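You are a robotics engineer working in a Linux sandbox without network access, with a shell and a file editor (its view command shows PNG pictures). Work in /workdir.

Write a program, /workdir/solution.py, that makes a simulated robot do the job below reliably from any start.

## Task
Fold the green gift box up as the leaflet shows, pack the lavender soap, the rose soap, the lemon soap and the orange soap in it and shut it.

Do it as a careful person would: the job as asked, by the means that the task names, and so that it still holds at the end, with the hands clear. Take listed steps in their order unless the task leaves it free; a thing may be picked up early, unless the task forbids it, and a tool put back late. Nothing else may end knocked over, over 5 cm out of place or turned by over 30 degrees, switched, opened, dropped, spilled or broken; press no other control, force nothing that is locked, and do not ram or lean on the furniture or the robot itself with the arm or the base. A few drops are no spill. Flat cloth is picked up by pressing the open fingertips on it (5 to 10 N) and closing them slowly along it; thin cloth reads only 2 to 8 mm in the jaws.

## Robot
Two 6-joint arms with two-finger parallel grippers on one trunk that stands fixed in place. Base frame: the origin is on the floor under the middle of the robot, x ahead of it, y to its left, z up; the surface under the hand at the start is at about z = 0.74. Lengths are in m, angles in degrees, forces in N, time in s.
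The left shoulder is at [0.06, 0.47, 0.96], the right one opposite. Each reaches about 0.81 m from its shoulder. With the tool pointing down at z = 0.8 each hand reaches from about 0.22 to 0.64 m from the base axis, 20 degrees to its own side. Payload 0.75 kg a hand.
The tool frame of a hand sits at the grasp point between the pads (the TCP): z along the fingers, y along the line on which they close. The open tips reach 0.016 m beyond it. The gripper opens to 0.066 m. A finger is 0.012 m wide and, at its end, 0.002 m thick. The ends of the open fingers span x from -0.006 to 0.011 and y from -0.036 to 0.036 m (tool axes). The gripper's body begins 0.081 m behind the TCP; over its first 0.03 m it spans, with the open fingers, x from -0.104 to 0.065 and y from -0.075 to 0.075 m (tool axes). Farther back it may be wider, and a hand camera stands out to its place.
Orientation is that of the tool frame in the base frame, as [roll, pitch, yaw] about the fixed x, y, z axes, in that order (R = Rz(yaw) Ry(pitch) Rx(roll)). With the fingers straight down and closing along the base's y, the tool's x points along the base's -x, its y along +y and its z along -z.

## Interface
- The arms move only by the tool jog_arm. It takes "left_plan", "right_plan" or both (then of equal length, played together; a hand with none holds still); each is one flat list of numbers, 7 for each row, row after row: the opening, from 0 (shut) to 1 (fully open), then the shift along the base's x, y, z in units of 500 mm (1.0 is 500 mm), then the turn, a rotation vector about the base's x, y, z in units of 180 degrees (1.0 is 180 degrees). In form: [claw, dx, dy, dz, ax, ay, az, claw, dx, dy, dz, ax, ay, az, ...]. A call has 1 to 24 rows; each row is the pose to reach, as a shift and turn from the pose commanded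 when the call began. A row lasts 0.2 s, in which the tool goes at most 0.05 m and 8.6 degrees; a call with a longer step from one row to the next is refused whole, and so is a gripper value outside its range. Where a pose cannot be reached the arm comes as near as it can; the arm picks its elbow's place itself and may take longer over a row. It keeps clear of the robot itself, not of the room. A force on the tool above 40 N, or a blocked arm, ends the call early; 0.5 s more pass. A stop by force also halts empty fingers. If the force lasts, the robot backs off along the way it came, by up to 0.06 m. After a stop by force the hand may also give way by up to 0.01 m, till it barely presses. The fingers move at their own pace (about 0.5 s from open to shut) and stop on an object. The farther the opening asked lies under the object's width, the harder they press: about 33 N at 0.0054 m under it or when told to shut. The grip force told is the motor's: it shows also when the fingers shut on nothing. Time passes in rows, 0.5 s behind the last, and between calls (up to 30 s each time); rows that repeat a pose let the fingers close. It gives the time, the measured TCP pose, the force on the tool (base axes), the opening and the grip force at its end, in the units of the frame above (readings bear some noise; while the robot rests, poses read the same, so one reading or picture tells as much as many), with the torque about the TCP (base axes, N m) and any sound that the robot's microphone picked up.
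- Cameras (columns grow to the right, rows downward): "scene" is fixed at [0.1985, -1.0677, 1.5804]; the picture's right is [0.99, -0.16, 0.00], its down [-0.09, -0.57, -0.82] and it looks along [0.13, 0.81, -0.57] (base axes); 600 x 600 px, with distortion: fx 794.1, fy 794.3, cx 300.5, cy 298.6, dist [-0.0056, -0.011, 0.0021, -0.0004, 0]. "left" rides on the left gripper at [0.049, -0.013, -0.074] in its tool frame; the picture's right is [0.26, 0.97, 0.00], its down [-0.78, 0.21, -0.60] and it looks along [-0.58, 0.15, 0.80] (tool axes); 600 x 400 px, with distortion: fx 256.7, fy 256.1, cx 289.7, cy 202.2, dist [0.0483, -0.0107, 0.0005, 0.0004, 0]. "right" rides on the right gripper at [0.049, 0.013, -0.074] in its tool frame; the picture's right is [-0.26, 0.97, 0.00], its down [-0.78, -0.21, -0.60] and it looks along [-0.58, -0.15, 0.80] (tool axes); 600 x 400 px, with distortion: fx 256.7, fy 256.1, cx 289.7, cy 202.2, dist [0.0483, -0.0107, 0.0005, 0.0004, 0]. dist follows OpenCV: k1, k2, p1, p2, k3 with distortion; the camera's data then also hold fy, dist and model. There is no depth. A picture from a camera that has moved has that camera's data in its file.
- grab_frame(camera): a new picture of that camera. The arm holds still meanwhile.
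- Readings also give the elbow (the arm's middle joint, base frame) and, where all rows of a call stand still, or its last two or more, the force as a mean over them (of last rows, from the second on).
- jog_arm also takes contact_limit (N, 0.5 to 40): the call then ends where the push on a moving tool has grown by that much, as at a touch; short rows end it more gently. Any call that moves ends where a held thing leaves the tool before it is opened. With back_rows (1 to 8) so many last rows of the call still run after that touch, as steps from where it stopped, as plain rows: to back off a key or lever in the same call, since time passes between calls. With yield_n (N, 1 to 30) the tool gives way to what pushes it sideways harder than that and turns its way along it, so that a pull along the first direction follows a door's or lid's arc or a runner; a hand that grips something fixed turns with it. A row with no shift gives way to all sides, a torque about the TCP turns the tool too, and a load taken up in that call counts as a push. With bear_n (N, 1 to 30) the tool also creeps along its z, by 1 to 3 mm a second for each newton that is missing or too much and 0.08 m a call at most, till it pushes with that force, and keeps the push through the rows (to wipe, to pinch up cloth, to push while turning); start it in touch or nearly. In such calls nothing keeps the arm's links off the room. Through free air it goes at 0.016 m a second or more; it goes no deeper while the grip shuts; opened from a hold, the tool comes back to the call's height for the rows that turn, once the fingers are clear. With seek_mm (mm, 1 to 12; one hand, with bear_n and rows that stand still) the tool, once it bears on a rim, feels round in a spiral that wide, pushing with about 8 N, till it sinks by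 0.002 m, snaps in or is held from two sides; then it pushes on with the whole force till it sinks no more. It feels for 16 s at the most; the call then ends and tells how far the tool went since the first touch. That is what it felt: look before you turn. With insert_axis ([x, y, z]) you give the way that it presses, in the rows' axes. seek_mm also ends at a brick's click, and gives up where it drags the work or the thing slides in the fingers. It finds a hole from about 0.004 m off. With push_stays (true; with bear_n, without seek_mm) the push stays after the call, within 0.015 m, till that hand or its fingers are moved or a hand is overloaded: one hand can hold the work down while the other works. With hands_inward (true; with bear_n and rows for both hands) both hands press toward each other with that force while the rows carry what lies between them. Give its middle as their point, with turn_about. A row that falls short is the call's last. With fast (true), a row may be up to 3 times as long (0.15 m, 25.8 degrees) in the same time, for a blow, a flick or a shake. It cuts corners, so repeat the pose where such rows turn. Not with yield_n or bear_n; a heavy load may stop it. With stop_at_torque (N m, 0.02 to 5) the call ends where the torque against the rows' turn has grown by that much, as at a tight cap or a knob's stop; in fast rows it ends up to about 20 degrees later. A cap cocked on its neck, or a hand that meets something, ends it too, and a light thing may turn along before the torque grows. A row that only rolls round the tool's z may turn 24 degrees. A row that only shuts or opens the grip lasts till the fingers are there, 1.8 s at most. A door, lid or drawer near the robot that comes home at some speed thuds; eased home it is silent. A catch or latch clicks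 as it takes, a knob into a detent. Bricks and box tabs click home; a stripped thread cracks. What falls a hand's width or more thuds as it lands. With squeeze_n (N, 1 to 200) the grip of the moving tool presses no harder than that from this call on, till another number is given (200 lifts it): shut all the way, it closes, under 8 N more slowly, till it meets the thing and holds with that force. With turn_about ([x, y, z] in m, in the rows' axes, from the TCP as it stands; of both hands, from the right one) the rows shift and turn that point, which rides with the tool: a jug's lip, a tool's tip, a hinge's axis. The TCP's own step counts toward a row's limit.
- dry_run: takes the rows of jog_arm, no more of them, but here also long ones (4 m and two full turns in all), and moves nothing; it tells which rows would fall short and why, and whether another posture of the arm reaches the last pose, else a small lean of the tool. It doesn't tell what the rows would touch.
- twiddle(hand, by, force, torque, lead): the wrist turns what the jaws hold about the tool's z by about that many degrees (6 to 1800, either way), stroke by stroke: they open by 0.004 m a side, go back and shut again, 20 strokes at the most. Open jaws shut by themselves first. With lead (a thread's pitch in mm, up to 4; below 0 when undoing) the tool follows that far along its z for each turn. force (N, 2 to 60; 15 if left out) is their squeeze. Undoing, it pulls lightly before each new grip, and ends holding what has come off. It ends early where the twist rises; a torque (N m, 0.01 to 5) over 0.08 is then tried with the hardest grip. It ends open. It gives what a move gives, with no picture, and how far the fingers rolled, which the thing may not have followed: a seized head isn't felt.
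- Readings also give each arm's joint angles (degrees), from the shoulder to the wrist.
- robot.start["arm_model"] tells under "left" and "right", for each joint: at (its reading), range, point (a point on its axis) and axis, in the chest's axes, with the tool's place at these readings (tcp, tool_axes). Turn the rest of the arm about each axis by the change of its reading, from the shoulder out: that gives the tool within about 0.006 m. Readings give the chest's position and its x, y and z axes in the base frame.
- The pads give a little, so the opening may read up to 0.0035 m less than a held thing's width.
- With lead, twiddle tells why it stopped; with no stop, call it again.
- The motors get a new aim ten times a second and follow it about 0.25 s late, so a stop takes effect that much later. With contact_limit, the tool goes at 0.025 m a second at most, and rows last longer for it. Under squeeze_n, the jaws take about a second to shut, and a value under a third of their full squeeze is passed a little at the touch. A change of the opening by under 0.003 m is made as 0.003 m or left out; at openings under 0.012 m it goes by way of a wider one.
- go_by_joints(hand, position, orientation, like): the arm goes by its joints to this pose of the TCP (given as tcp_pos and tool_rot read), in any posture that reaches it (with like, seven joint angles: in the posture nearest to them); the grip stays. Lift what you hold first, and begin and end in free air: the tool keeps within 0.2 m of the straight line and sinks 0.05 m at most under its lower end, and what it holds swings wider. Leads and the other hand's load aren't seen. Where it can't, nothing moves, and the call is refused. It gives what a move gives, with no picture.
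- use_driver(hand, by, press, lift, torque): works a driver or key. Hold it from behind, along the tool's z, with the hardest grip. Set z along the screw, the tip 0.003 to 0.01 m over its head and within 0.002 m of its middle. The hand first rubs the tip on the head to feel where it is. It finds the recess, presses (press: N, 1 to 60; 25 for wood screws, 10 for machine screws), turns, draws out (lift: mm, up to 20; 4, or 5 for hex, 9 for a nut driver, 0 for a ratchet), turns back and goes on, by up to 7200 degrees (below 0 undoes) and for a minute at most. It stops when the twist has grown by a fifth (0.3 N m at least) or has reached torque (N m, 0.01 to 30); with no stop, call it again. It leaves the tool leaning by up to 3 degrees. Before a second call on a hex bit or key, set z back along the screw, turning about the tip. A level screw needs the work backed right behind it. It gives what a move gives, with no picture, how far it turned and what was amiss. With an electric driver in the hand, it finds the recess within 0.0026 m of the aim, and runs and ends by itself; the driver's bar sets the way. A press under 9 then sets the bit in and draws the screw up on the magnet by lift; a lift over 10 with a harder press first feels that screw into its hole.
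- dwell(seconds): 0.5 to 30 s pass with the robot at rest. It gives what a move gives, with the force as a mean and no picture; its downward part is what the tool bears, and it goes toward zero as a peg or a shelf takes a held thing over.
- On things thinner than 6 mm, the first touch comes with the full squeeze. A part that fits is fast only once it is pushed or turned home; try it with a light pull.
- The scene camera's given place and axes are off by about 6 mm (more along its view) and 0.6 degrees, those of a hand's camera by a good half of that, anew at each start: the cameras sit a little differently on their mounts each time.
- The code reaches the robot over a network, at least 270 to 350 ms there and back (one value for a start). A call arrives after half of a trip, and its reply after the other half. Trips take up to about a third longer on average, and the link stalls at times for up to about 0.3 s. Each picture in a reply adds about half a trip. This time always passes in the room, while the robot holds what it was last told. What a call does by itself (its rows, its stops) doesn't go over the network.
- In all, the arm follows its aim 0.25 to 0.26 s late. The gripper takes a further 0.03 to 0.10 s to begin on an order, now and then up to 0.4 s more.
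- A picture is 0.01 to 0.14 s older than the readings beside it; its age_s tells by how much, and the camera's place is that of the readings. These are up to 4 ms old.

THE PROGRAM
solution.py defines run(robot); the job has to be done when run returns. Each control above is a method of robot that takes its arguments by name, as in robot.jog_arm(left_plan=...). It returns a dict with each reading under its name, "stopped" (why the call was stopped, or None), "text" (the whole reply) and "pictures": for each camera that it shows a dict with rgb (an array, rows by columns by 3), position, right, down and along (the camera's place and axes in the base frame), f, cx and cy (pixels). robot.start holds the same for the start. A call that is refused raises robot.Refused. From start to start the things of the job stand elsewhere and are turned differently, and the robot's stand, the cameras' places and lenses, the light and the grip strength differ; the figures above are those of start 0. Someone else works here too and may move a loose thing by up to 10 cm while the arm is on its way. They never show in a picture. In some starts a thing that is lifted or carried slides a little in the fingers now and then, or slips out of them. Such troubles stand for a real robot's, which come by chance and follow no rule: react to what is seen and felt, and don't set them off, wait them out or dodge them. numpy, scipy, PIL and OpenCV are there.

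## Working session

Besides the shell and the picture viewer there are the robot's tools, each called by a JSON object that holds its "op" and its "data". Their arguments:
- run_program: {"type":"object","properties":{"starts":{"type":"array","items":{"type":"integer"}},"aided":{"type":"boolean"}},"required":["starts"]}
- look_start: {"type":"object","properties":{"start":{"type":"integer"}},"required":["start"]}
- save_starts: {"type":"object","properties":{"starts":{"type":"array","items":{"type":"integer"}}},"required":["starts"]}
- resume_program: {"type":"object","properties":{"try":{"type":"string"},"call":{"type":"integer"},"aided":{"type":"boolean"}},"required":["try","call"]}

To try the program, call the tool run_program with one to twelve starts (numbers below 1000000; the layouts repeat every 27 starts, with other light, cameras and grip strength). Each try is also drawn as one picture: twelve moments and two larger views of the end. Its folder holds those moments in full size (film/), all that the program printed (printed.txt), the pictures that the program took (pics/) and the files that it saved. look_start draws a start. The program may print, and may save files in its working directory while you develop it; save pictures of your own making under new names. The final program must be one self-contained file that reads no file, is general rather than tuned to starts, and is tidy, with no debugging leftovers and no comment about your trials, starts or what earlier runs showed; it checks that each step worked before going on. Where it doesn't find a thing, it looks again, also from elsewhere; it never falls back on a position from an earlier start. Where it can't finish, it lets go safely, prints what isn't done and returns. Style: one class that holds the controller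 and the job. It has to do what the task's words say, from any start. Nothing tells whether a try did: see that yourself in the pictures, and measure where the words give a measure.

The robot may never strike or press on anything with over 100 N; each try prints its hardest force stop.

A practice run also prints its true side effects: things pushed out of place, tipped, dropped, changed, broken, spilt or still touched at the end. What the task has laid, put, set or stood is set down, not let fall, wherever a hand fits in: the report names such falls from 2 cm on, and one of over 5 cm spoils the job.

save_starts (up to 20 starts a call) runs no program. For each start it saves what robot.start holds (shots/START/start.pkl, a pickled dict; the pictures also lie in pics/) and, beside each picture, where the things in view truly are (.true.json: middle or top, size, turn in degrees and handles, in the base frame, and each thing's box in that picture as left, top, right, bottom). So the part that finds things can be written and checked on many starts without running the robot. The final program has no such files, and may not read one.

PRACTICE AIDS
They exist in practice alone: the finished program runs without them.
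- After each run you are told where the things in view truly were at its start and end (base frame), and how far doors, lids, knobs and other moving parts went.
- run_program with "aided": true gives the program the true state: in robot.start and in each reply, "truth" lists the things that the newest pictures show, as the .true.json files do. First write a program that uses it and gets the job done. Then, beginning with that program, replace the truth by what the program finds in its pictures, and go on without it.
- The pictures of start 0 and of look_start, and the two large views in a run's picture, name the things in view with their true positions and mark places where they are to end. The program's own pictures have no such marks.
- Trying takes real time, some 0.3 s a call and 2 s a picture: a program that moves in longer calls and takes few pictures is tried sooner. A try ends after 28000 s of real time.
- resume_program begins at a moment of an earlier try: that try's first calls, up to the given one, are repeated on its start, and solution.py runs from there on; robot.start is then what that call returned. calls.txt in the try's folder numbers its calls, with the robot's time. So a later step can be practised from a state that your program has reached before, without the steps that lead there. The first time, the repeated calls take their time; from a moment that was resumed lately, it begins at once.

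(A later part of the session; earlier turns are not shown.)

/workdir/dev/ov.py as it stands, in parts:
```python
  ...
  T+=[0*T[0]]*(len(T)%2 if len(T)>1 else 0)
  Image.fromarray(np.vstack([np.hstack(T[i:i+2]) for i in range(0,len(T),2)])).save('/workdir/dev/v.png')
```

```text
truly, at the start (base frame, m): green gift box middle [0.411, 0.093, 0.741], turned 33.0 degrees; lavender soap middle [0.273, -0.101, 0.749], turned -94.0 degrees; green gift box inside top [0.41, 0.094, 0.743], turned 33.0 degrees; rose soap middle [0.298, -0.339, 0.749], turned 18.0 degrees; lemon soap middle [0.325, -0.209, 0.749], turned 40.0 degrees; orange soap middle [0.457, -0.29, 0.749], turned -12.0 degrees; green gift box left side middle [0.318, 0.032, 0.741], turned to 0.0 degrees (shut 90.0, open 0.0); green gift box left front ear middle [0.375, -0.053, 0.741], turned to -0.0 degrees (shut 90.0, open 0.0); green gift box front wall middle [0.466, 0.009, 0.741], turned to -0.0 degrees (shut 90.0, open 0.0); green gift box left back ear middle [0.263, 0.116, 0.741], turned to 0.0 degrees (shut 90.0, open 0.0); green gift box wall top middle [0.481, -0.014, 0.741], turned to -0.0 degrees (shut 90.0, open 0.0); green gift box back wall middle [0.355, 0.177, 0.741], turned to -0.0 degrees (shut 90.0, open 0.0); green gift box inner wall middle [0.496, -0.036, 0.741], turned to 0.0 degrees (shut 90.0, open 0.0); green gift box right side middle [0.503, 0.154, 0.741], turned to 0.0 degrees (shut 90.0, open 0.0); green gift box right front ear middle [0.559, 0.068, 0.741], turned to -0.0 degrees (shut 90.0, open 0.0); green gift box left lid wing middle [0.217, 0.204, 0.741], turned to 0.0 degrees (shut 90.0, open 0.0)
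truly, at the end (base frame, m): green gift box middle [0.364, -0.035, 0.741], turned 7.0 degrees; green gift box inside top [0.364, -0.033, 0.743], turned 7.0 degrees; green gift box wall top middle [0.374, -0.108, 0.79], turned to 86.5 degrees (shut 90.0, open 0.0); green gift box front wall middle [0.374, -0.111, 0.766], turned to 89.4 degrees (shut 90.0, open 0.0); green gift box inner wall middle [0.373, -0.104, 0.766], turned to 92.6 degrees (shut 90.0, open 0.0); green gift box lid flap middle [0.372, -0.1, 0.765], turned to 85.4 degrees (shut 90.0, open 0.0); green gift box lid middle [0.363, -0.028, 0.787], turned to 94.3 degrees (shut 90.0, open 0.0); green gift box left lid wing middle [0.283, -0.041, 0.769], turned to 93.3 degrees (shut 90.0, open 0.0); green gift box left side middle [0.279, -0.046, 0.766], turned to 91.1 degrees (shut 90.0, open 0.0); green gift box right side middle [0.45, -0.024, 0.766], turned to 89.6 degrees (shut 90.0, open 0.0); green gift box back wall middle [0.355, 0.042, 0.766], turned to 87.6 degrees (shut 90.0, open 0.0); leaflet middle [0.72, 0.085, 0.873], turned -103.0 degrees
truly, parts that move: green gift box left side turns from 90 (shut) to 0 (open) degrees: 0 at the start, 0 to 141.3 on the way, 91.1 at the end; green gift box left front ear turns from 90 (shut) to 0 (open) degrees: -0 at the start, -14.2 to 140.7 on the way, 89.6 at the end; green gift box front wall turns from 90 (shut) to 0 (open) degrees: -0 at the start, -0 to 92.2 on the way, 89.4 at the end; green gift box left back ear turns from 90 (shut) to 0 (open) degrees: 0 at the start, -14.2 to 153.9 on the way, 89.5 at the end; green gift box wall top turns from 90 (shut) to 0 (open) degrees: -0 at the start, -0.1 to 95 on the way, 86.5 at the end;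 green gift box back wall turns from 90 (shut) to 0 (open) degrees: -0 at the start, -1.1 to 91.6 on the way, 87.6 at the end; green gift box inner wall turns from 90 (shut) to 0 (open) degrees: 0 at the start, 0 to 111.4 on the way, 92.6 at the end; green gift box right side turns from 90 (shut) to 0 (open) degrees: 0 at the start, 0 to 138.8 on the way, 89.6 at the end
Trying to fold the left side up: the left side does not come off the table
Trying to fold the inner wall down: stopped in row 12 (right hand): the held thing left the tool; the commanded pose is now the measured one
Trying to fold the lid flap: stopped in row 5 (left hand): the force on the tool passed its limit at 41 N (the readings are from after the stop); the commanded pose is now the measured one
Trying to fold the lid flap: stopped in row 5 (left hand): the force on the tool passed its limit at 40 N (the readings are from after the stop); the commanded pose is now the measured one
Trying to pack the soaps: stopped in row 1 (right hand): the held thing left the tool; the commanded pose is now the measured one
Trying to pack the soaps: stopped in row 3 (right hand): the held thing left the tool; the commanded pose is now the measured one
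While letting go: the soap has slipped out
The box is folded, packed and shut.

start 186: the program ran to its end; ended at 1192 s after 525 calls; force stops 0; side effects: none; picture: runs/066_start186/film.png
truly, at the start (base frame, m): green gift box middle [0.361, 0.116, 0.741], turned 0.0 degrees; lavender soap middle [0.313, -0.154, 0.749], turned -79.0 degrees; green gift box inside top [0.361, 0.117, 0.743], turned 0.0 degrees; rose soap middle [0.366, -0.28, 0.749], turned -150.0 degrees; lemon soap middle [0.471, -0.175, 0.749], turned 2.0 degrees; orange soap middle [0.49, -0.354, 0.749], turned 103.0 degrees; green gift box front wall middle [0.361, 0.015, 0.741], turned to -0.0 degrees (shut 90.0, open 0.0); green gift box wall top middle [0.361, -0.012, 0.741], turned to -0.0 degrees (shut 90.0, open 0.0); green gift box inner wall middle [0.361, -0.039, 0.741], turned to 0.0 degrees (shut 90.0, open 0.0); green gift box left front ear middle [0.25, 0.013, 0.741], turned to -0.0 degrees (shut 90.0, open 0.0); green gift box right front ear middle [0.471, 0.014, 0.741], turned to -0.0 degrees (shut 90.0, open 0.0); green gift box left side middle [0.25, 0.116, 0.741], turned to 0.0 degrees (shut 90.0, open 0.0); green gift box right side middle [0.471, 0.116, 0.741], turned to 0.0 degrees (shut 90.0, open 0.0); green gift box back wall middle [0.36, 0.217, 0.741], turned to -0.0 degrees (shut 90.0, open 0.0); green gift box left back ear middle [0.25, 0.216, 0.741], turned to 0.0 degrees (shut 90.0, open 0.0); green gift box right back ear middle [0.471, 0.216, 0.741], turned to 0.0 degrees (shut 90.0, open 0.0)
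truly, at the end (base frame, m): green gift box middle [0.359, -0.03, 0.741], turned 8.0 degrees; green gift box wall top middle [0.368, -0.103, 0.79], turned to 84.7 degrees (shut 90.0, open 0.0); green gift box lid flap middle [0.367, -0.095, 0.77], turned to 87.1 degrees (shut 90.0, open 0.0); green gift box front wall middle [0.369, -0.106, 0.766], turned to 89.4 degrees (shut 90.0, open 0.0); green gift box inner wall middle [0.368, -0.099, 0.766], turned to 94.4 degrees (shut 90.0, open 0.0); green gift box lid middle [0.358, -0.023, 0.789], turned to 92.6 degrees (shut 90.0, open 0.0); green gift box left lid wing middle [0.278, -0.037, 0.771], turned to 93.5 degrees (shut 90.0, open 0.0); green gift box left side middle [0.273, -0.041, 0.766], turned to 90.8 degrees (shut 90.0, open 0.0); green gift box right side middle [0.444, -0.018, 0.766], turned to 90.7 degrees (shut 90.0, open 0.0); green gift box back wall middle [0.348, 0.047, 0.766], turned to 87.4 degrees (shut 90.0, open 0.0); leaflet middle [0.633, 0.138, 0.873], turned -87.0 degrees
truly, parts that move: green gift box front wall turns from 90 (shut) to 0 (open) degrees: -0 at the start, -0 to 93 on the way, 89.4 at the end; green gift box wall top turns from 90 (shut) to 0 (open) degrees: -0 at the start, -0.1 to 94.2 on the way, 84.7 at the end; green gift box inner wall turns from 90 (shut) to 0 (open) degrees: 0 at the start, 0 to 111.5 on the way, 94.4 at the end; green gift box left front ear turns from 90 (shut) to 0 (open) degrees: -0 at the start, -9.5 to 142.1 on the way, 89.6 at the end; green gift box right front ear turns from 90 (shut) to 0 (open) degrees: -0 at the start, -4.7 to 145.9 on the way, 89.6 at the end; green gift box left side turns from 90 (shut) to 0 (open) degrees: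 0 at the start, 0 to 139.1 on the way, 90.8 at the end; green gift box right side turns from 90 (shut) to 0 (open) degrees: 0 at the start, 0 to 136.7 on the way, 90.7 at the end; green gift box back wall turns from 90 (shut) to 0 (open) degrees: -0 at the start, -1 to 91.5 on the way, 87.4 at the end
The box is folded, packed and shut.

start 187: the program ran to its end; ended at 1402 s after 627 calls; force stops 0; side effects: none; picture: runs/066_start187/film.png
truly, at the start (base frame, m): green gift box middle [0.397, 0.226, 0.741], turned 30.0 degrees; lavender soap middle [0.528, -0.045, 0.749], turned -43.0 degrees; green gift box inside top [0.396, 0.228, 0.743], turned 30.0 degrees; rose soap middle [0.323, -0.023, 0.749], turned 40.0 degrees; lemon soap middle [0.379, -0.22, 0.749], turned 122.0 degrees; orange soap middle [0.424, -0.103, 0.749], turned 96.0 degrees; green gift box left front ear middle [0.354, 0.082, 0.741], turned to -0.0 degrees (shut 90.0, open 0.0); green gift box left side middle [0.302, 0.17, 0.741], turned to 0.0 degrees (shut 90.0, open 0.0); green gift box back wall middle [0.346, 0.313, 0.741], turned to -0.0 degrees (shut 90.0, open 0.0); green gift box front wall middle [0.448, 0.14, 0.741], turned to -0.0 degrees (shut 90.0, open 0.0); green gift box left back ear middle [0.251, 0.257, 0.741], turned to 0.0 degrees (shut 90.0, open 0.0); green gift box wall top middle [0.462, 0.116, 0.741], turned to -0.0 degrees (shut 90.0, open 0.0); green gift box inner wall middle [0.476, 0.093, 0.741], turned to -0.0 degrees (shut 90.0, open 0.0); green gift box right side middle [0.492, 0.283, 0.741], turned to 0.0 degrees (shut 90.0, open 0.0); green gift box right back ear middle [0.441, 0.369, 0.741], turned to 0.0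 degrees (shut 90.0, open 0.0); green gift box right front ear middle [0.544, 0.194, 0.741], turned to -0.0 degrees (shut 90.0, open 0.0)
truly, at the end (base frame, m): green gift box middle [0.352, -0.036, 0.741], turned 7.0 degrees; green gift box wall top middle [0.362, -0.109, 0.79], turned to 84.1 degrees (shut 90.0, open 0.0); green gift box front wall middle [0.362, -0.112, 0.766], turned to 89.4 degrees (shut 90.0, open 0.0); green gift box lid flap middle [0.36, -0.101, 0.768], turned to 86.6 degrees (shut 90.0, open 0.0); green gift box inner wall middle [0.361, -0.105, 0.767], turned to 95.0 degrees (shut 90.0, open 0.0); green gift box lid middle [0.351, -0.029, 0.789], turned to 93.1 degrees (shut 90.0, open 0.0); green gift box left lid wing middle [0.271, -0.042, 0.77], turned to 93.2 degrees (shut 90.0, open 0.0); green gift box left side middle [0.266, -0.047, 0.766], turned to 89.5 degrees (shut 90.0, open 0.0); green gift box right side middle [0.438, -0.025, 0.766], turned to 89.8 degrees (shut 90.0, open 0.0); green gift box back wall middle [0.342, 0.041, 0.766], turned to 87.5 degrees (shut 90.0, open 0.0); leaflet middle [0.705, 0.172, 0.873], turned -93.0 degrees
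truly, parts that move: green gift box left front ear turns from 90 (shut) to 0 (open) degrees: -0 at the start, -10 to 142.4 on the way, 89.6 at the end; green gift box left side turns from 90 (shut) to 0 (open) degrees: 0 at the start, 0 to 139.3 on the way, 89.5 at the end; green gift box back wall turns from 90 (shut) to 0 (open) degrees: -0 at the start, -1 to 91.5 on the way, 87.5 at the end; green gift box front wall turns from 90 (shut) to 0 (open) degrees: -0 at the start, -0 to 92.8 on the way, 89.4 at the end; green gift box left back ear turns from 90 (shut) to 0 (open) degrees: 0 at the start, -10 to 147.6 on the way, 89.4 at the end; green gift box wall top turns from 90 (shut) to 0 (open) degrees: -0 at the start, -0.1 to 94 on the way, 84.1 at the end; green gift box inner wall turns from 90 (shut) to 0 (open) degrees: -0 at the start, -0 to 111.9 on the way, 95 at the end; green gift box right side turns from 90 (shut) to 0 (open) degrees: 0 at the start, 0 to 138 on the way, 89.8 at the end
Trying to fold the right side up: the right side does not come off the table
The box is folded, packed and shut.

start 188: the program ran to its end; ended at 1377 s after 603 calls; force stops 1, the hardest at 41 N; side effects: none; picture: runs/066_start188/film.png
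truly, at the start (base frame, m): green gift box middle [0.277, 0.118, 0.741], turned -23.0 degrees; lavender soap middle [0.579, -0.106, 0.749], turned -163.0 degrees; green gift box inside top [0.278, 0.119, 0.743], turned -23.0 degrees; rose soap middle [0.371, -0.191, 0.749], turned 23.0 degrees; lemon soap middle [0.365, -0.102, 0.749], turned 25.0 degrees; orange soap middle [0.281, -0.127, 0.749], turned -74.0 degrees; green gift box right side middle [0.379, 0.074, 0.741], turned to 0.0 degrees (shut 90.0, open 0.0); green gift box right front ear middle [0.339, -0.02, 0.741], turned to -0.0 degrees (shut 90.0, open 0.0); green gift box right back ear middle [0.418, 0.167, 0.741], turned to 0.0 degrees (shut 90.0, open 0.0); green gift box front wall middle [0.238, 0.025, 0.741], turned to -0.0 degrees (shut 90.0, open 0.0); green gift box back wall middle [0.317, 0.211, 0.741], turned to -0.0 degrees (shut 90.0, open 0.0); green gift box wall top middle [0.227, 0.0, 0.741], turned to -0.0 degrees (shut 90.0, open 0.0); green gift box inner wall middle [0.217, -0.025, 0.741], turned to 0.0 degrees (shut 90.0, open 0.0); green gift box left side middle [0.176, 0.161, 0.741], turned to 0.0 degrees (shut 90.0, open 0.0); green gift box right lid wing middle [0.448, 0.262, 0.741], turned to 0.0 degrees (shut 90.0, open 0.0); green gift box left back ear middle [0.215, 0.253, 0.741], turned to 0.0 degrees (shut 90.0, open 0.0)
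truly, at the end (base frame, m): green gift box middle [0.364, -0.033, 0.741], turned 7.0 degrees; green gift box wall top middle [0.373, -0.106, 0.79], turned to 85.4 degrees (shut 90.0, open 0.0); green gift box front wall middle [0.373, -0.109, 0.766], turned to 89.4 degrees (shut 90.0, open 0.0); green gift box inner wall middle [0.372, -0.102, 0.766], turned to 93.7 degrees (shut 90.0, open 0.0); green gift box lid flap middle [0.372, -0.097, 0.767], turned to 86.0 degrees (shut 90.0, open 0.0); green gift box lid middle [0.363, -0.026, 0.788], turned to 93.7 degrees (shut 90.0, open 0.0); green gift box left lid wing middle [0.283, -0.039, 0.77], turned to 93.3 degrees (shut 90.0, open 0.0); green gift box left side middle [0.278, -0.044, 0.766], turned to 89.9 degrees (shut 90.0, open 0.0); green gift box right side middle [0.449, -0.022, 0.766], turned to 89.6 degrees (shut 90.0, open 0.0); green gift box back wall middle [0.354, 0.044, 0.766], turned to 87.5 degrees (shut 90.0, open 0.0); leaflet middle [0.648, 0.253, 0.873], turned -84.0 degrees
truly, parts that move: green gift box right side turns from 90 (shut) to 0 (open) degrees: 0 at the start, 0 to 138.1 on the way, 89.6 at the end; green gift box right front ear turns from 90 (shut) to 0 (open) degrees: -0 at the start, -7.5 to 145 on the way, 89.6 at the end; green gift box right back ear turns from 90 (shut) to 0 (open) degrees: 0 at the start, -7.5 to 150.7 on the way, 89.4 at the end; green gift box front wall turns from 90 (shut) to 0 (open) degrees: -0 at the start, -0 to 92.4 on the way, 89.4 at the end; green gift box back wall turns from 90 (shut) to 0 (open) degrees: -0 at the start, -1 to 91.6 on the way, 87.5 at the end; green gift box wall top turns from 90 (shut) to 0 (open) degrees: -0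 at the start, -0.1 to 94.2 on the way, 85.4 at the end; green gift box inner wall turns from 90 (shut) to 0 (open) degrees: 0 at the start, 0 to 111.3 on the way, 93.7 at the end; green gift box left side turns from 90 (shut) to 0 (open) degrees: 0 at the start, 0 to 141.1 on the way, 89.9 at the end
Trying to fold the right side up: stopped in row 9 (right hand): the force on the tool passed its limit at 41 N (the readings are from after the stop); the commanded pose is now the measured one
Trying to fold the left side up: the left side does not come off the table
The box is folded, packed and shut.

start 163: the program ran to its end; ended at 1314 s after 569 calls; force stops 0; side effects: none; picture: runs/066_start163/film.png
truly, at the start (base frame, m): green gift box middle [0.327, 0.172, 0.741], turned 20.0 degrees; lavender soap middle [0.333, -0.214, 0.749], turned 130.0 degrees; green gift box inside top [0.327, 0.174, 0.743], turned 20.0 degrees; rose soap middle [0.499, -0.278, 0.749], turned 152.0 degrees; lemon soap middle [0.481, -0.097, 0.749], turned -103.0 degrees; orange soap middle [0.588, -0.169, 0.749], turned -87.0 degrees; green gift box front wall middle [0.362, 0.078, 0.741], turned to -0.0 degrees (shut 90.0, open 0.0); green gift box wall top middle [0.372, 0.052, 0.741], turned to -0.0 degrees (shut 90.0, open 0.0); green gift box inner wall middle [0.381, 0.027, 0.741], turned to -0.0 degrees (shut 90.0, open 0.0); green gift box left front ear middle [0.259, 0.038, 0.741], turned to -0.0 degrees (shut 90.0, open 0.0); green gift box left side middle [0.223, 0.134, 0.741], turned to 0.0 degrees (shut 90.0, open 0.0); green gift box right front ear middle [0.466, 0.115, 0.741], turned to -0.0 degrees (shut 90.0, open 0.0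); green gift box right side middle [0.431, 0.211, 0.741], turned to 0.0 degrees (shut 90.0, open 0.0); green gift box back wall middle [0.292, 0.267, 0.741], turned to -0.0 degrees (shut 90.0, open 0.0); green gift box left back ear middle [0.189, 0.228, 0.741], turned to 0.0 degrees (shut 90.0, open 0.0); green gift box right back ear middle [0.396, 0.305, 0.741], turned to 0.0 degrees (shut 90.0, open 0.0)
truly, at the end (base frame, m): green gift box middle [0.36, -0.026, 0.741], turned 9.0 degrees; green gift box inside top [0.359, -0.024, 0.743], turned 9.0 degrees; green gift box wall top middle [0.371, -0.099, 0.79], turned to 85.4 degrees (shut 90.0, open 0.0); green gift box front wall middle [0.371, -0.102, 0.766], turned to 89.4 degrees (shut 90.0, open 0.0); green gift box inner wall middle [0.37, -0.095, 0.766], turned to 93.7 degrees (shut 90.0, open 0.0); green gift box lid flap middle [0.37, -0.091, 0.766], turned to 85.6 degrees (shut 90.0, open 0.0); green gift box lid middle [0.359, -0.019, 0.787], turned to 94.2 degrees (shut 90.0, open 0.0); green gift box right front ear middle [0.428, -0.09, 0.766], turned to 89.6 degrees (shut 90.0, open 0.0); green gift box left lid wing middle [0.279, -0.034, 0.769], turned to 93.7 degrees (shut 90.0, open 0.0); green gift box left side middle [0.274, -0.039, 0.766], turned to 90.3 degrees (shut 90.0, open 0.0); green gift box right side middle [0.445, -0.013, 0.766], turned to 89.6 degrees (shut 90.0, open 0.0); green gift box back wall middle [0.348, 0.051, 0.766], turned to 87.5 degrees (shut 90.0, open 0.0); leaflet middle [0.685, 0.132, 0.873], turned -103.0 degrees
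truly, parts that move: green gift box front wall turns from 90 (shut) to 0 (open) degrees: -0 at the start, -0 to 91.7 on the way, 89.4 at the end; green gift box wall top turns from 90 (shut) to 0 (open) degrees: -0 at the start, -0 to 94.1 on the way, 85.4 at the end; green gift box inner wall turns from 90 (shut) to 0 (open) degrees: -0 at the start, -0 to 111.6 on the way, 93.7 at the end; green gift box left front ear turns from 90 (shut) to 0 (open) degrees: -0 at the start, -21.3 to 141.5 on the way, 89.6 at the end; green gift box left side turns from 90 (shut) to 0 (open) degrees: 0 at the start, 0 to 143.7 on the way, 90.3 at the end; green gift box right front ear turns from 90 (shut) to 0 (open) degrees: -0 at the start, -9.1 to 145.9 on the way, 89.6 at the end; green gift box right side turns from 90 (shut) to 0 (open) degrees: 0 at the start, 0 to 138.9 on the way, 89.6 at the end; green gift box back wall turns from 90 (shut) to 0 (open) degrees: -0 at the start, -1 to 91.6 on the way, 87.5 at the end
The box is folded, packed and shut.

start 171: the program ran to its end; ended at 1303 s after 563 calls; force stops 0; side effects: none; picture: runs/066_start171/film.png
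truly, at the start (base frame, m): green gift box middle [0.45, 0.244, 0.741], turned 3.0 degrees; lavender soap middle [0.323, 0.008, 0.749], turned 2.0 degrees; green gift box inside top [0.45, 0.245, 0.743], turned 3.0 degrees; rose soap middle [0.289, -0.096, 0.749], turned 158.0 degrees; lemon soap middle [0.449, -0.043, 0.749], turned -118.0 degrees; orange soap middle [0.428, -0.201, 0.749], turned -9.0 degrees; green gift box left side middle [0.34, 0.238, 0.741], turned to 0.0 degrees (shut 90.0, open 0.0); green gift box left front ear middle [0.345, 0.135, 0.741], turned to -0.0 degrees (shut 90.0, open 0.0); green gift box front wall middle [0.456, 0.143, 0.741], turned to -0.0 degrees (shut 90.0, open 0.0); green gift box wall top middle [0.457, 0.116, 0.741], turned to -0.0 degrees (shut 90.0, open 0.0); green gift box inner wall middle [0.459, 0.089, 0.741], turned to 0.0 degrees (shut 90.0, open 0.0); green gift box left back ear middle [0.334, 0.338, 0.741], turned to 0.0 degrees (shut 90.0, open 0.0); green gift box back wall middle [0.445, 0.344, 0.741], turned to -0.0 degrees (shut 90.0, open 0.0); green gift box right front ear middle [0.566, 0.148, 0.741], turned to -0.0 degrees (shut 90.0, open 0.0); green gift box right side middle [0.561, 0.25, 0.741], turned to 0.0 degrees (shut 90.0, open 0.0); green gift box right back ear middle [0.555, 0.35, 0.741], turned to 0.0 degrees (shut 90.0, open 0.0)
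truly, at the end (base frame, m): green gift box middle [0.354, -0.032, 0.741], turned 7.0 degrees; green gift box wall top middle [0.364, -0.105, 0.79], turned to 84.6 degrees (shut 90.0, open 0.0); green gift box front wall middle [0.364, -0.108, 0.766], turned to 89.4 degrees (shut 90.0, open 0.0); green gift box lid flap middle [0.363, -0.097, 0.768], turned to 86.5 degrees (shut 90.0, open 0.0); green gift box inner wall middle [0.363, -0.101, 0.766], turned to 94.5 degrees (shut 90.0, open 0.0); green gift box lid middle [0.353, -0.025, 0.789], turned to 93.2 degrees (shut 90.0, open 0.0); green gift box left lid wing middle [0.275, -0.038, 0.77], turned to 97.1 degrees (shut 90.0, open 0.0); green gift box left side middle [0.269, -0.043, 0.766], turned to 90.8 degrees (shut 90.0, open 0.0); green gift box right side middle [0.44, -0.021, 0.766], turned to 90.7 degrees (shut 90.0, open 0.0); green gift box back wall middle [0.344, 0.045, 0.766], turned to 87.5 degrees (shut 90.0, open 0.0); leaflet middle [0.732, 0.225, 0.873], turned -93.0 degrees
truly, parts that move: green gift box left side turns from 90 (shut) to 0 (open) degrees: 0 at the start, 0 to 139.8 on the way, 90.8 at the end; green gift box left front ear turns from 90 (shut) to 0 (open) degrees: -0 at the start, -10.9 to 143.4 on the way, 89.6 at the end; green gift box front wall turns from 90 (shut) to 0 (open) degrees: -0 at the start, -0 to 92.5 on the way, 89.4 at the end; green gift box wall top turns from 90 (shut) to 0 (open) degrees: -0 at the start, -0.1 to 94.1 on the way, 84.6 at the end; green gift box inner wall turns from 90 (shut) to 0 (open) degrees: 0 at the start, 0 to 111.5 on the way, 94.5 at the end; green gift box left back ear turns from 90 (shut) to 0 (open) degrees: 0 at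 the start, -10.9 to 149.1 on the way, 89.5 at the end; green gift box back wall turns from 90 (shut) to 0 (open) degrees: -0 at the start, -0.9 to 91.5 on the way, 87.5 at the end; green gift box right front ear turns from 90 (shut) to 0 (open) degrees: -0 at the start, -8.2 to 143.3 on the way, 89.6 at the end
Trying to lay the soaps aside: the lavender soap is not between the fingers
The box is folded, packed and shut.

start 179: the program ran to its end; ended at 1280 s after 584 calls; force stops 0; side effects: none; picture: runs/066_start179/film.png
truly, at the start (base frame, m): green gift box middle [0.343, 0.153, 0.741], turned 16.0 degrees; lavender soap middle [0.57, -0.227, 0.749], turned 78.0 degrees; green gift box inside top [0.343, 0.155, 0.743], turned 16.0 degrees; rose soap middle [0.465, -0.298, 0.749], turned 157.0 degrees; lemon soap middle [0.329, -0.119, 0.749], turned 142.0 degrees; orange soap middle [0.479, -0.059, 0.749], turned -144.0 degrees; green gift box front wall middle [0.371, 0.056, 0.741], turned to -0.0 degrees (shut 90.0, open 0.0); green gift box wall top middle [0.378, 0.03, 0.741], turned to -0.0 degrees (shut 90.0, open 0.0); green gift box left side middle [0.237, 0.123, 0.741], turned to 0.0 degrees (shut 90.0, open 0.0); green gift box left front ear middle [0.265, 0.025, 0.741], turned to -0.0 degrees (shut 90.0, open 0.0); green gift box inner wall middle [0.385, 0.004, 0.741], turned to 0.0 degrees (shut 90.0, open 0.0); green gift box right side middle [0.45, 0.183, 0.741], turned to 0.0 degrees (shut 90.0, open 0.0); green gift box back wall middle [0.316, 0.25, 0.741], turned to -0.0 degrees (shut 90.0, open 0.0); green gift box right front ear middle [0.477, 0.084, 0.741], turned to -0.0 degrees (shut 90.0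, open 0.0); green gift box left back ear middle [0.21, 0.22, 0.741], turned to 0.0 degrees (shut 90.0, open 0.0); green gift box right back ear middle [0.422, 0.279, 0.741], turned to 0.0 degrees (shut 90.0, open 0.0)
truly, at the end (base frame, m): green gift box middle [0.363, -0.031, 0.741], turned 9.0 degrees; green gift box wall top middle [0.374, -0.104, 0.79], turned to 85.9 degrees (shut 90.0, open 0.0); green gift box front wall middle [0.374, -0.107, 0.766], turned to 89.4 degrees (shut 90.0, open 0.0); green gift box inner wall middle [0.373, -0.1, 0.766], turned to 93.2 degrees (shut 90.0, open 0.0); green gift box lid flap middle [0.373, -0.095, 0.766], turned to 85.7 degrees (shut 90.0, open 0.0); green gift box lid middle [0.362, -0.024, 0.788], turned to 94.0 degrees (shut 90.0, open 0.0); green gift box left lid wing middle [0.282, -0.039, 0.769], turned to 93.9 degrees (shut 90.0, open 0.0); green gift box left side middle [0.278, -0.044, 0.766], turned to 91.0 degrees (shut 90.0, open 0.0); green gift box right side middle [0.448, -0.018, 0.766], turned to 90.7 degrees (shut 90.0, open 0.0); green gift box back wall middle [0.351, 0.046, 0.766], turned to 87.5 degrees (shut 90.0, open 0.0); leaflet middle [0.607, 0.241, 0.873], turned -89.0 degrees
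truly, parts that move: green gift box front wall turns from 90 (shut) to 0 (open) degrees: -0 at the start, -0 to 92.6 on the way, 89.4 at the end; green gift box wall top turns from 90 (shut) to 0 (open) degrees: -0 at the start, -0.1 to 94.1 on the way, 85.9 at the end; green gift box left side turns from 90 (shut) to 0 (open) degrees: 0 at the start, 0 to 141.7 on the way, 91 at the end; green gift box left front ear turns from 90 (shut) to 0 (open) degrees: -0 at the start, -14.9 to 140.8 on the way, 89.6 at the end; green gift box inner wall turns from 90 (shut) to 0 (open) degrees: 0 at the start, 0 to 111.7 on the way, 93.2 at the end; green gift box right side turns from 90 (shut) to 0 (open) degrees: 0 at the start, 0 to 136.2 on the way, 90.7 at the end; green gift box back wall turns from 90 (shut) to 0 (open) degrees: -0 at the start, -1 to 91.5 on the way, 87.5 at the end; green gift box right front ear turns from 90 (shut) to 0 (open) degrees: -0 at the start, -3.5 to 146.1 on the way, 89.6 at the end
Trying to lay the soaps aside: stopped in row 8 (right hand): the held thing left the tool; the commanded pose is now the measured one
While letting go: the soap has slipped out
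Trying to lay the soaps aside: stopped in row 9 (right hand): the held thing left the tool; the commanded pose is now the measured one
While letting go: the soap has slipped out
While letting go: the right hand does not reach [483. -60. 910.]
The box is folded, packed and shut.
```

```bash
cd /workdir; cmp solution.py dev/final_v1.py && echo same; ls runs/066_start179/pics | tail -12; ls runs/066_start179/film; tail -45 runs/066_start179/calls.txt | cut -c1-130
```

```text
same
599_right.json
599_right.png
601_right.json
601_right.png
607_right.json
607_right.png
613_right.json
613_right.png
642_left.json
642_left.png
643_right.json
643_right.png
00_0s.png
01_36s.png
02_88s.png
03_127s.png
04_178s.png
05_301s.png
06_416s.png
07_643s.png
08_756s.png
09_886s.png
10_1099s.png
11_1280s.png
540 1183.1 s jog_arm
541 1183.5 s grab_frame
542 1187.2 s jog_arm
543 1187.5 s grab_frame
544 1189.0 s jog_arm
545 1190.4 s jog_arm
546 1192.6 s jog_arm
547 1194.0 s jog_arm
548 1196.9 s jog_arm
549 1197.2 s grab_frame
550 1199.4 s jog_arm
551 1201.6 s jog_arm
552 1202.8 s jog_arm
553 1204.9 s jog_arm
554 1206.3 s jog_arm
555 1206.6 s grab_frame
556 1212.4 s jog_arm
557 1214.6 s jog_arm
558 1217.3 s jog_arm
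559 1219.5 s jog_arm
560 1221.5 s jog_arm
561 1222.7 s jog_arm
562 1223.9 s jog_arm
563 1224.9 s jog_arm
564 1226.0 s jog_arm
565 1231.6 s jog_arm
566 1233.3 s jog_arm
567 1235.5 s jog_arm
568 1237.0 s jog_arm
569 1239.2 s jog_arm
570 1241.7 s jog_arm
571 1243.4 s jog_arm
572 1244.8 s jog_arm
573 1246.0 s jog_arm
574 1250.0 s jog_arm
575 1253.0 s jog_arm
576 1254.0 s jog_arm
577 1255.0 s jog_arm
578 1270.8 s dwell
579 1272.5 s jog_arm
580 1273.5 s jog_arm
581 1275.3 s jog_arm
582 1279.4 s jog_arm
583 1279.7 s grab_frame
584 1280.2 s grab_frame
```

```bash
cd /workdir; cat > dev/endv.py <<'E'
# endv.py RUN: for each start, the last picture into the open box and the last picture of all
import sys,glob,cv2,numpy as np
rows=[]
for d in sorted(glob.glob('/workdir/runs/%s_*'%sys.argv[1])):
    P=sorted(glob.glob(d+'/pics/*_right.png'),key=lambda f:int(f.split('/')[-1].split('_')[0]))
    n=[int(f.split('/')[-1].split('_')[0]) for f in P]
    k=max(i for i in range(len(n)-1) if n[i+1]-n[i]>20)
    a=cv2.resize(cv2.imread(P[k]),(330,220),interpolation=cv2.INTER_AREA); b=cv2.resize(cv2.imread(P[-1]),(330,220),interpolation=cv2.INTER_AREA)
    cv2.putText(a,d.split('start')[-1],(5,20),0,.7,(0,0,255),2); rows.append(np.hstack([a,b]))
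if len(rows)%2: rows.append(0*rows[0])
cv2.imwrite('/workdir/dev/v.png',np.vstack([np.hstack(rows[i:i+2]) for i in range(0,len(rows),2)]))
E
python3 dev/endv.py 066; cat runs/066_start179/printed.txt; sed -n 20,110p runs/066_start179/calls.txt | tr '\n' ';' | cut -c1-2200
```

```text
Trying to lay the soaps aside: stopped in row 8 (right hand): the held thing left the tool; the commanded pose is now the measured one
While letting go: the soap has slipped out
Trying to lay the soaps aside: stopped in row 9 (right hand): the held thing left the tool; the commanded pose is now the measured one
While letting go: the soap has slipped out
While letting go: the right hand does not reach [483. -60. 910.]
The box is folded, packed and shut.
20 35.4 s grab_frame;21 35.9 s grab_frame;22 36.5 s grab_frame;23 46.7 s jog_arm;24 47.0 s grab_frame;25 47.7 s grab_frame;26 52.6 s jog_arm;27 52.9 s grab_frame;28 54.9 s jog_arm;29 56.3 s jog_arm;30 58.1 s jog_arm;31 59.6 s jog_arm;32 62.0 s jog_arm;33 63.6 s jog_arm;34 64.8 s jog_arm;35 66.9 s jog_arm;36 70.5 s jog_arm;37 70.8 s grab_frame;38 72.3 s jog_arm;39 73.7 s jog_arm;40 75.5 s jog_arm;41 77.0 s jog_arm;42 80.6 s jog_arm;43 82.2 s jog_arm;44 83.4 s jog_arm;45 85.5 s jog_arm;46 87.9 s jog_arm;47 88.2 s grab_frame;48 90.2 s jog_arm;49 91.6 s jog_arm;50 93.5 s jog_arm;51 94.9 s jog_arm;52 97.3 s jog_arm;53 98.5 s jog_arm;54 101.2 s jog_arm;55 102.2 s jog_arm;56 104.2 s jog_arm;57 105.2 s jog_arm;58 107.3 s jog_arm;59 108.3 s jog_arm;60 109.6 s jog_arm;61 110.8 s go_by_joints;62 113.2 s go_by_joints;63 114.9 s jog_arm;64 115.2 s grab_frame;65 115.7 s grab_frame;66 120.3 s jog_arm;67 120.7 s grab_frame;68 122.7 s jog_arm;69 124.1 s jog_arm;70 125.9 s jog_arm;71 127.3 s jog_arm;72 129.5 s jog_arm;73 131.2 s jog_arm;74 132.4 s jog_arm;75 134.4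 s jog_arm;76 137.2 s jog_arm;77 137.5 s grab_frame;78 139.4 s jog_arm;79 140.9 s jog_arm;80 142.7 s jog_arm;81 144.1 s jog_arm;82 147.2 s jog_arm;83 148.4 s jog_arm;84 151.3 s jog_arm;85 152.3 s jog_arm;86 154.3 s jog_arm;87 155.3 s jog_arm;88 157.4 s jog_arm;89 158.4 s jog_arm;90 159.6 s go_by_joints;91 161.8 s go_by_joints;92 163.6 s jog_arm;93 163.9 s grab_frame;94 164.4 s grab_frame;95 168.0 s jog_arm;96 168.3 s grab_frame;97 169.8 s jog_arm;98 171.2 s jog_arm;99 173.0 s jog_arm;100 174.4 s jog_arm;101 176.5 s jog_arm;102 178.1 s jog_arm;103 179.3 s jog_arm;104 181.3 s jog_arm;105 184.4 s jog_arm;106 184.7 s grab_frame;107 185.2 s grab_frame;108 188.8 s jog_arm;109 190.5 s jog_arm;110 192.1 s jog_arm;
```

View /workdir/dev/v.png

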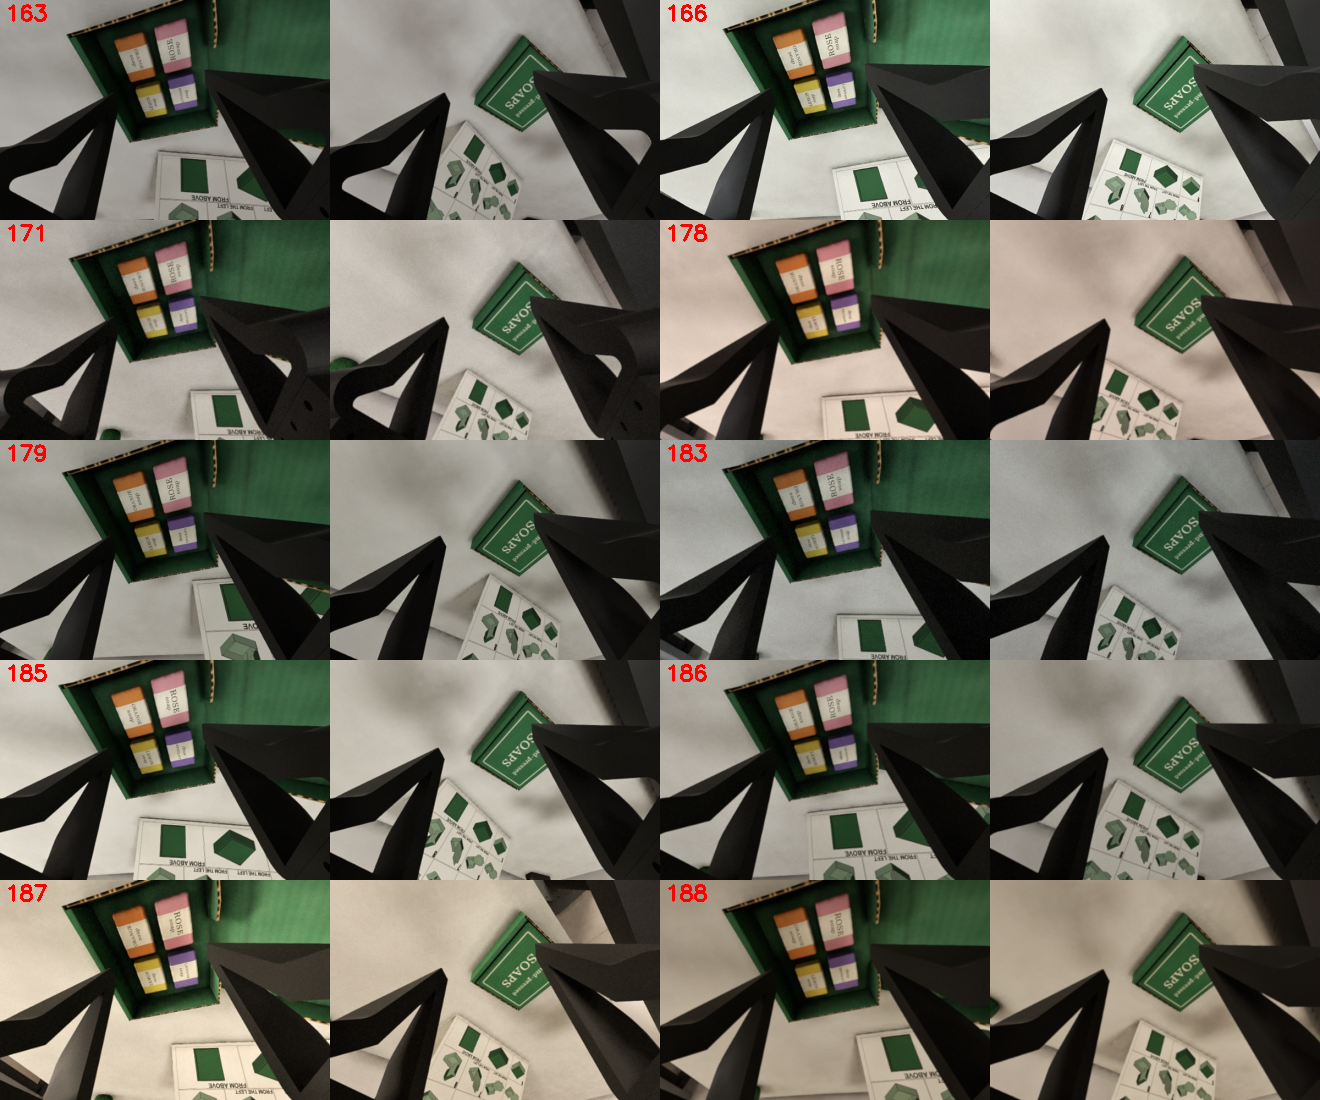

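{"op": "run_program", "data": {"starts": [189,191,192,194,195,196,197,199,200,201,202,203]}}

```text
start 189: the program ran to its end; ended at 1290 s after 580 calls; force stops 0; side effects: none; picture: runs/067_start189/film.png
truly, at the start (base frame, m): green gift box middle [0.378, 0.081, 0.741], turned 4.0 degrees; lavender soap middle [0.414, -0.27, 0.749], turned 112.0 degrees; green gift box inside top [0.378, 0.083, 0.743], turned 4.0 degrees; rose soap middle [0.31, -0.249, 0.749], turned 76.0 degrees; lemon soap middle [0.398, -0.146, 0.749], turned 37.0 degrees; orange soap middle [0.524, -0.268, 0.749], turned -22.0 degrees; green gift box left side middle [0.268, 0.074, 0.741], turned to 0.0 degrees (shut 90.0, open 0.0); green gift box front wall middle [0.385, -0.019, 0.741], turned to -0.0 degrees (shut 90.0, open 0.0); green gift box left front ear middle [0.275, -0.029, 0.741], turned to -0.0 degrees (shut 90.0, open 0.0); green gift box wall top middle [0.387, -0.046, 0.741], turned to -0.0 degrees (shut 90.0, open 0.0); green gift box back wall middle [0.371, 0.182, 0.741], turned to -0.0 degrees (shut 90.0, open 0.0); green gift box inner wall middle [0.389, -0.073, 0.741], turned to 0.0 degrees (shut 90.0, open 0.0); green gift box left back ear middle [0.261, 0.174, 0.741], turned to 0.0 degrees (shut 90.0, open 0.0); green gift box right side middle [0.488, 0.089, 0.741], turned to 0.0 degrees (shut 90.0, open 0.0); green gift box right front ear middle [0.495, -0.013, 0.741], turned to -0.0 degrees (shut 90.0, open 0.0); green gift box right back ear middle [0.481, 0.189, 0.741], turned to 0.0 degrees (shut 90.0, open 0.0)
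truly, at the end (base frame, m): green gift box middle [0.352, -0.029, 0.741], turned 7.0 degrees; green gift box wall top middle [0.362, -0.102, 0.79], turned to 84.5 degrees (shut 90.0, open 0.0); green gift box front wall middle [0.362, -0.105, 0.766], turned to 89.4 degrees (shut 90.0, open 0.0); green gift box lid flap middle [0.361, -0.094, 0.768], turned to 86.5 degrees (shut 90.0, open 0.0); green gift box inner wall middle [0.361, -0.098, 0.767], turned to 94.6 degrees (shut 90.0, open 0.0); green gift box lid middle [0.351, -0.022, 0.789], turned to 93.2 degrees (shut 90.0, open 0.0); green gift box left lid wing middle [0.271, -0.035, 0.77], turned to 93.7 degrees (shut 90.0, open 0.0); green gift box left side middle [0.266, -0.04, 0.766], turned to 89.4 degrees (shut 90.0, open 0.0); green gift box right side middle [0.438, -0.018, 0.766], turned to 89.5 degrees (shut 90.0, open 0.0); green gift box back wall middle [0.342, 0.048, 0.766], turned to 87.5 degrees (shut 90.0, open 0.0)
truly, parts that move: green gift box left side turns from 90 (shut) to 0 (open) degrees: 0 at the start, 0 to 138.7 on the way, 89.4 at the end; green gift box front wall turns from 90 (shut) to 0 (open) degrees: -0 at the start, -0 to 92.9 on the way, 89.4 at the end; green gift box left front ear turns from 90 (shut) to 0 (open) degrees: -0 at the start, -8.8 to 142.5 on the way, 89.6 at the end; green gift box wall top turns from 90 (shut) to 0 (open) degrees: -0 at the start, -0.1 to 94.1 on the way, 84.5 at the end; green gift box back wall turns from 90 (shut) to 0 (open) degrees: -0 at the start, -1 to 91.5 on the way, 87.5 at the end; green gift box inner wall turns from 90 (shut) to 0 (open) degrees: 0 at the start, 0 to 111.2 on the way, 94.6 at the end; green gift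 box left back ear turns from 90 (shut) to 0 (open) degrees: 0 at the start, -8.7 to 149.1 on the way, 89.4 at the end; green gift box right side turns from 90 (shut) to 0 (open) degrees: 0 at the start, 0 to 138 on the way, 89.5 at the end
The box is folded, packed and shut.

start 191: the program ran to its end; ended at 1342 s after 602 calls; force stops 1, the hardest at 40 N; side effects: none; picture: runs/067_start191/film.png
truly, at the start (base frame, m): green gift box middle [0.422, 0.197, 0.741], turned 19.0 degrees; lavender soap middle [0.315, -0.248, 0.749], turned -19.0 degrees; green gift box inside top [0.421, 0.199, 0.743], turned 19.0 degrees; rose soap middle [0.321, -0.101, 0.749], turned 124.0 degrees; lemon soap middle [0.496, -0.046, 0.749], turned 34.0 degrees; orange soap middle [0.431, -0.212, 0.749], turned 75.0 degrees; green gift box left side middle [0.317, 0.16, 0.741], turned to 0.0 degrees (shut 90.0, open 0.0); green gift box front wall middle [0.455, 0.102, 0.741], turned to -0.0 degrees (shut 90.0, open 0.0); green gift box left front ear middle [0.351, 0.064, 0.741], turned to -0.0 degrees (shut 90.0, open 0.0); green gift box back wall middle [0.388, 0.292, 0.741], turned to -0.0 degrees (shut 90.0, open 0.0); green gift box left back ear middle [0.284, 0.255, 0.741], turned to 0.0 degrees (shut 90.0, open 0.0); green gift box wall top middle [0.464, 0.076, 0.741], turned to -0.0 degrees (shut 90.0, open 0.0); green gift box inner wall middle [0.473, 0.051, 0.741], turned to 0.0 degrees (shut 90.0, open 0.0); green gift box right side middle [0.526, 0.233, 0.741], turned to 0.0 degrees (shut 90.0, open 0.0); green gift box right front ear middle [0.56, 0.137, 0.741], turned to -0.0 degrees (shut 90.0, open 0.0); green gift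 box right back ear middle [0.493, 0.328, 0.741], turned to 0.0 degrees (shut 90.0, open 0.0)
truly, at the end (base frame, m): green gift box middle [0.358, -0.036, 0.741], turned 7.0 degrees; green gift box wall top middle [0.367, -0.109, 0.79], turned to 84.9 degrees (shut 90.0, open 0.0); green gift box front wall middle [0.368, -0.112, 0.766], turned to 89.4 degrees (shut 90.0, open 0.0); green gift box inner wall middle [0.367, -0.105, 0.766], turned to 94.2 degrees (shut 90.0, open 0.0); green gift box lid flap middle [0.366, -0.101, 0.768], turned to 86.3 degrees (shut 90.0, open 0.0); green gift box lid middle [0.357, -0.029, 0.788], turned to 93.4 degrees (shut 90.0, open 0.0); green gift box left lid wing middle [0.277, -0.042, 0.77], turned to 93.1 degrees (shut 90.0, open 0.0); green gift box left side middle [0.272, -0.047, 0.766], turned to 89.4 degrees (shut 90.0, open 0.0); green gift box right side middle [0.444, -0.025, 0.766], turned to 89.5 degrees (shut 90.0, open 0.0); green gift box back wall middle [0.348, 0.041, 0.766], turned to 87.5 degrees (shut 90.0, open 0.0); leaflet middle [0.679, 0.156, 0.873], turned -88.0 degrees
truly, parts that move: green gift box left side turns from 90 (shut) to 0 (open) degrees: 0 at the start, 0 to 138.7 on the way, 89.4 at the end; green gift box front wall turns from 90 (shut) to 0 (open) degrees: -0 at the start, -0 to 92.8 on the way, 89.4 at the end; green gift box left front ear turns from 90 (shut) to 0 (open) degrees: -0 at the start, -8.8 to 143.6 on the way, 89.6 at the end; green gift box back wall turns from 90 (shut) to 0 (open) degrees: -0 at the start, -0.8 to 91.4 on the way, 87.5 at the end; green gift box left back ear turns from 90 (shut) to 0 (open) degrees: 0 at the start, -8.7 to 147.2 on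 the way, 89.4 at the end; green gift box wall top turns from 90 (shut) to 0 (open) degrees: -0 at the start, -0 to 93.7 on the way, 84.9 at the end; green gift box inner wall turns from 90 (shut) to 0 (open) degrees: 0 at the start, 0 to 110.7 on the way, 94.2 at the end; green gift box right side turns from 90 (shut) to 0 (open) degrees: 0 at the start, 0 to 136.5 on the way, 89.5 at the end
Trying to fold the left side up: the left side does not come off the table
Trying to fold the inner wall down: stopped in row 4 (left hand): the force on the tool passed its limit at 40 N (the readings are from after the stop); the commanded pose is now the measured one
The box is folded, packed and shut.

start 192: the program ran to its end; ended at 1231 s after 552 calls; force stops 1, the hardest at 45 N; side effects: none; picture: runs/067_start192/film.png
truly, at the start (base frame, m): green gift box middle [0.367, 0.095, 0.741], turned -11.0 degrees; lavender soap middle [0.344, -0.185, 0.749], turned 20.0 degrees; green gift box inside top [0.367, 0.096, 0.743], turned -11.0 degrees; rose soap middle [0.301, -0.284, 0.749], turned 114.0 degrees; lemon soap middle [0.482, -0.189, 0.749], turned -23.0 degrees; orange soap middle [0.436, -0.355, 0.749], turned -120.0 degrees; green gift box front wall middle [0.347, -0.004, 0.741], turned to -0.0 degrees (shut 90.0, open 0.0); green gift box wall top middle [0.341, -0.031, 0.741], turned to -0.0 degrees (shut 90.0, open 0.0); green gift box inner wall middle [0.336, -0.057, 0.741], turned to 0.0 degrees (shut 90.0, open 0.0); green gift box left side middle [0.258, 0.116, 0.741], turned to 0.0 degrees (shut 90.0, open 0.0); green gift box left front ear middle [0.238, 0.016, 0.741], turned to -0.0 degrees (shut 90.0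, open 0.0); green gift box right side middle [0.475, 0.073, 0.741], turned to 0.0 degrees (shut 90.0, open 0.0); green gift box right front ear middle [0.455, -0.028, 0.741], turned to -0.0 degrees (shut 90.0, open 0.0); green gift box back wall middle [0.386, 0.193, 0.741], turned to -0.0 degrees (shut 90.0, open 0.0); green gift box left back ear middle [0.278, 0.215, 0.741], turned to 0.0 degrees (shut 90.0, open 0.0); green gift box right back ear middle [0.495, 0.171, 0.741], turned to 0.0 degrees (shut 90.0, open 0.0)
truly, at the end (base frame, m): green gift box middle [0.355, -0.041, 0.741], turned 7.0 degrees; green gift box wall top middle [0.364, -0.114, 0.79], turned to 83.0 degrees (shut 90.0, open 0.0); green gift box lid flap middle [0.363, -0.105, 0.769], turned to 86.7 degrees (shut 90.0, open 0.0); green gift box front wall middle [0.364, -0.117, 0.766], turned to 89.4 degrees (shut 90.0, open 0.0); green gift box inner wall middle [0.363, -0.11, 0.767], turned to 96.1 degrees (shut 90.0, open 0.0); green gift box lid middle [0.354, -0.034, 0.789], turned to 93.0 degrees (shut 90.0, open 0.0); green gift box left lid wing middle [0.274, -0.046, 0.771], turned to 93.2 degrees (shut 90.0, open 0.0); green gift box left side middle [0.269, -0.05, 0.766], turned to 89.8 degrees (shut 90.0, open 0.0); green gift box right side middle [0.441, -0.031, 0.766], turned to 89.5 degrees (shut 90.0, open 0.0); green gift box back wall middle [0.346, 0.037, 0.766], turned to 87.5 degrees (shut 90.0, open 0.0)
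truly, parts that move: green gift box front wall turns from 90 (shut) to 0 (open) degrees: -0 at the start, -0 to 92.2 on the way, 89.4 at the end; green gift box wall top turns from 90 (shut) to 0 (open) degrees: -0 at the start, -0 to 94.1 on the way, 83 at the end; green gift box inner wall turns from 90 (shut) to 0 (open) degrees: 0 at the start, 0 to 112.3 on the way, 96.1 at the end; green gift box left side turns from 90 (shut) to 0 (open) degrees: 0 at the start, 0 to 140.6 on the way, 89.8 at the end; green gift box left front ear turns from 90 (shut) to 0 (open) degrees: -0 at the start, -12.8 to 142.1 on the way, 89.6 at the end; green gift box right side turns from 90 (shut) to 0 (open) degrees: 0 at the start, 0 to 139.2 on the way, 89.5 at the end; green gift box right front ear turns from 90 (shut) to 0 (open) degrees: -0 at the start, -9.7 to 146.4 on the way, 89.6 at the end; green gift box back wall turns from 90 (shut) to 0 (open) degrees: -0 at the start, -1 to 91.6 on the way, 87.5 at the end
Trying to fold the lid flap: stopped in row 11 (left hand): the force on the tool passed its limit at 45 N (the readings are from after the stop); the commanded pose is now the measured one
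The box is folded, packed and shut.

start 194: the program ran to its end; ended at 1262 s after 553 calls; force stops 0; side effects: none; picture: runs/067_start194/film.png
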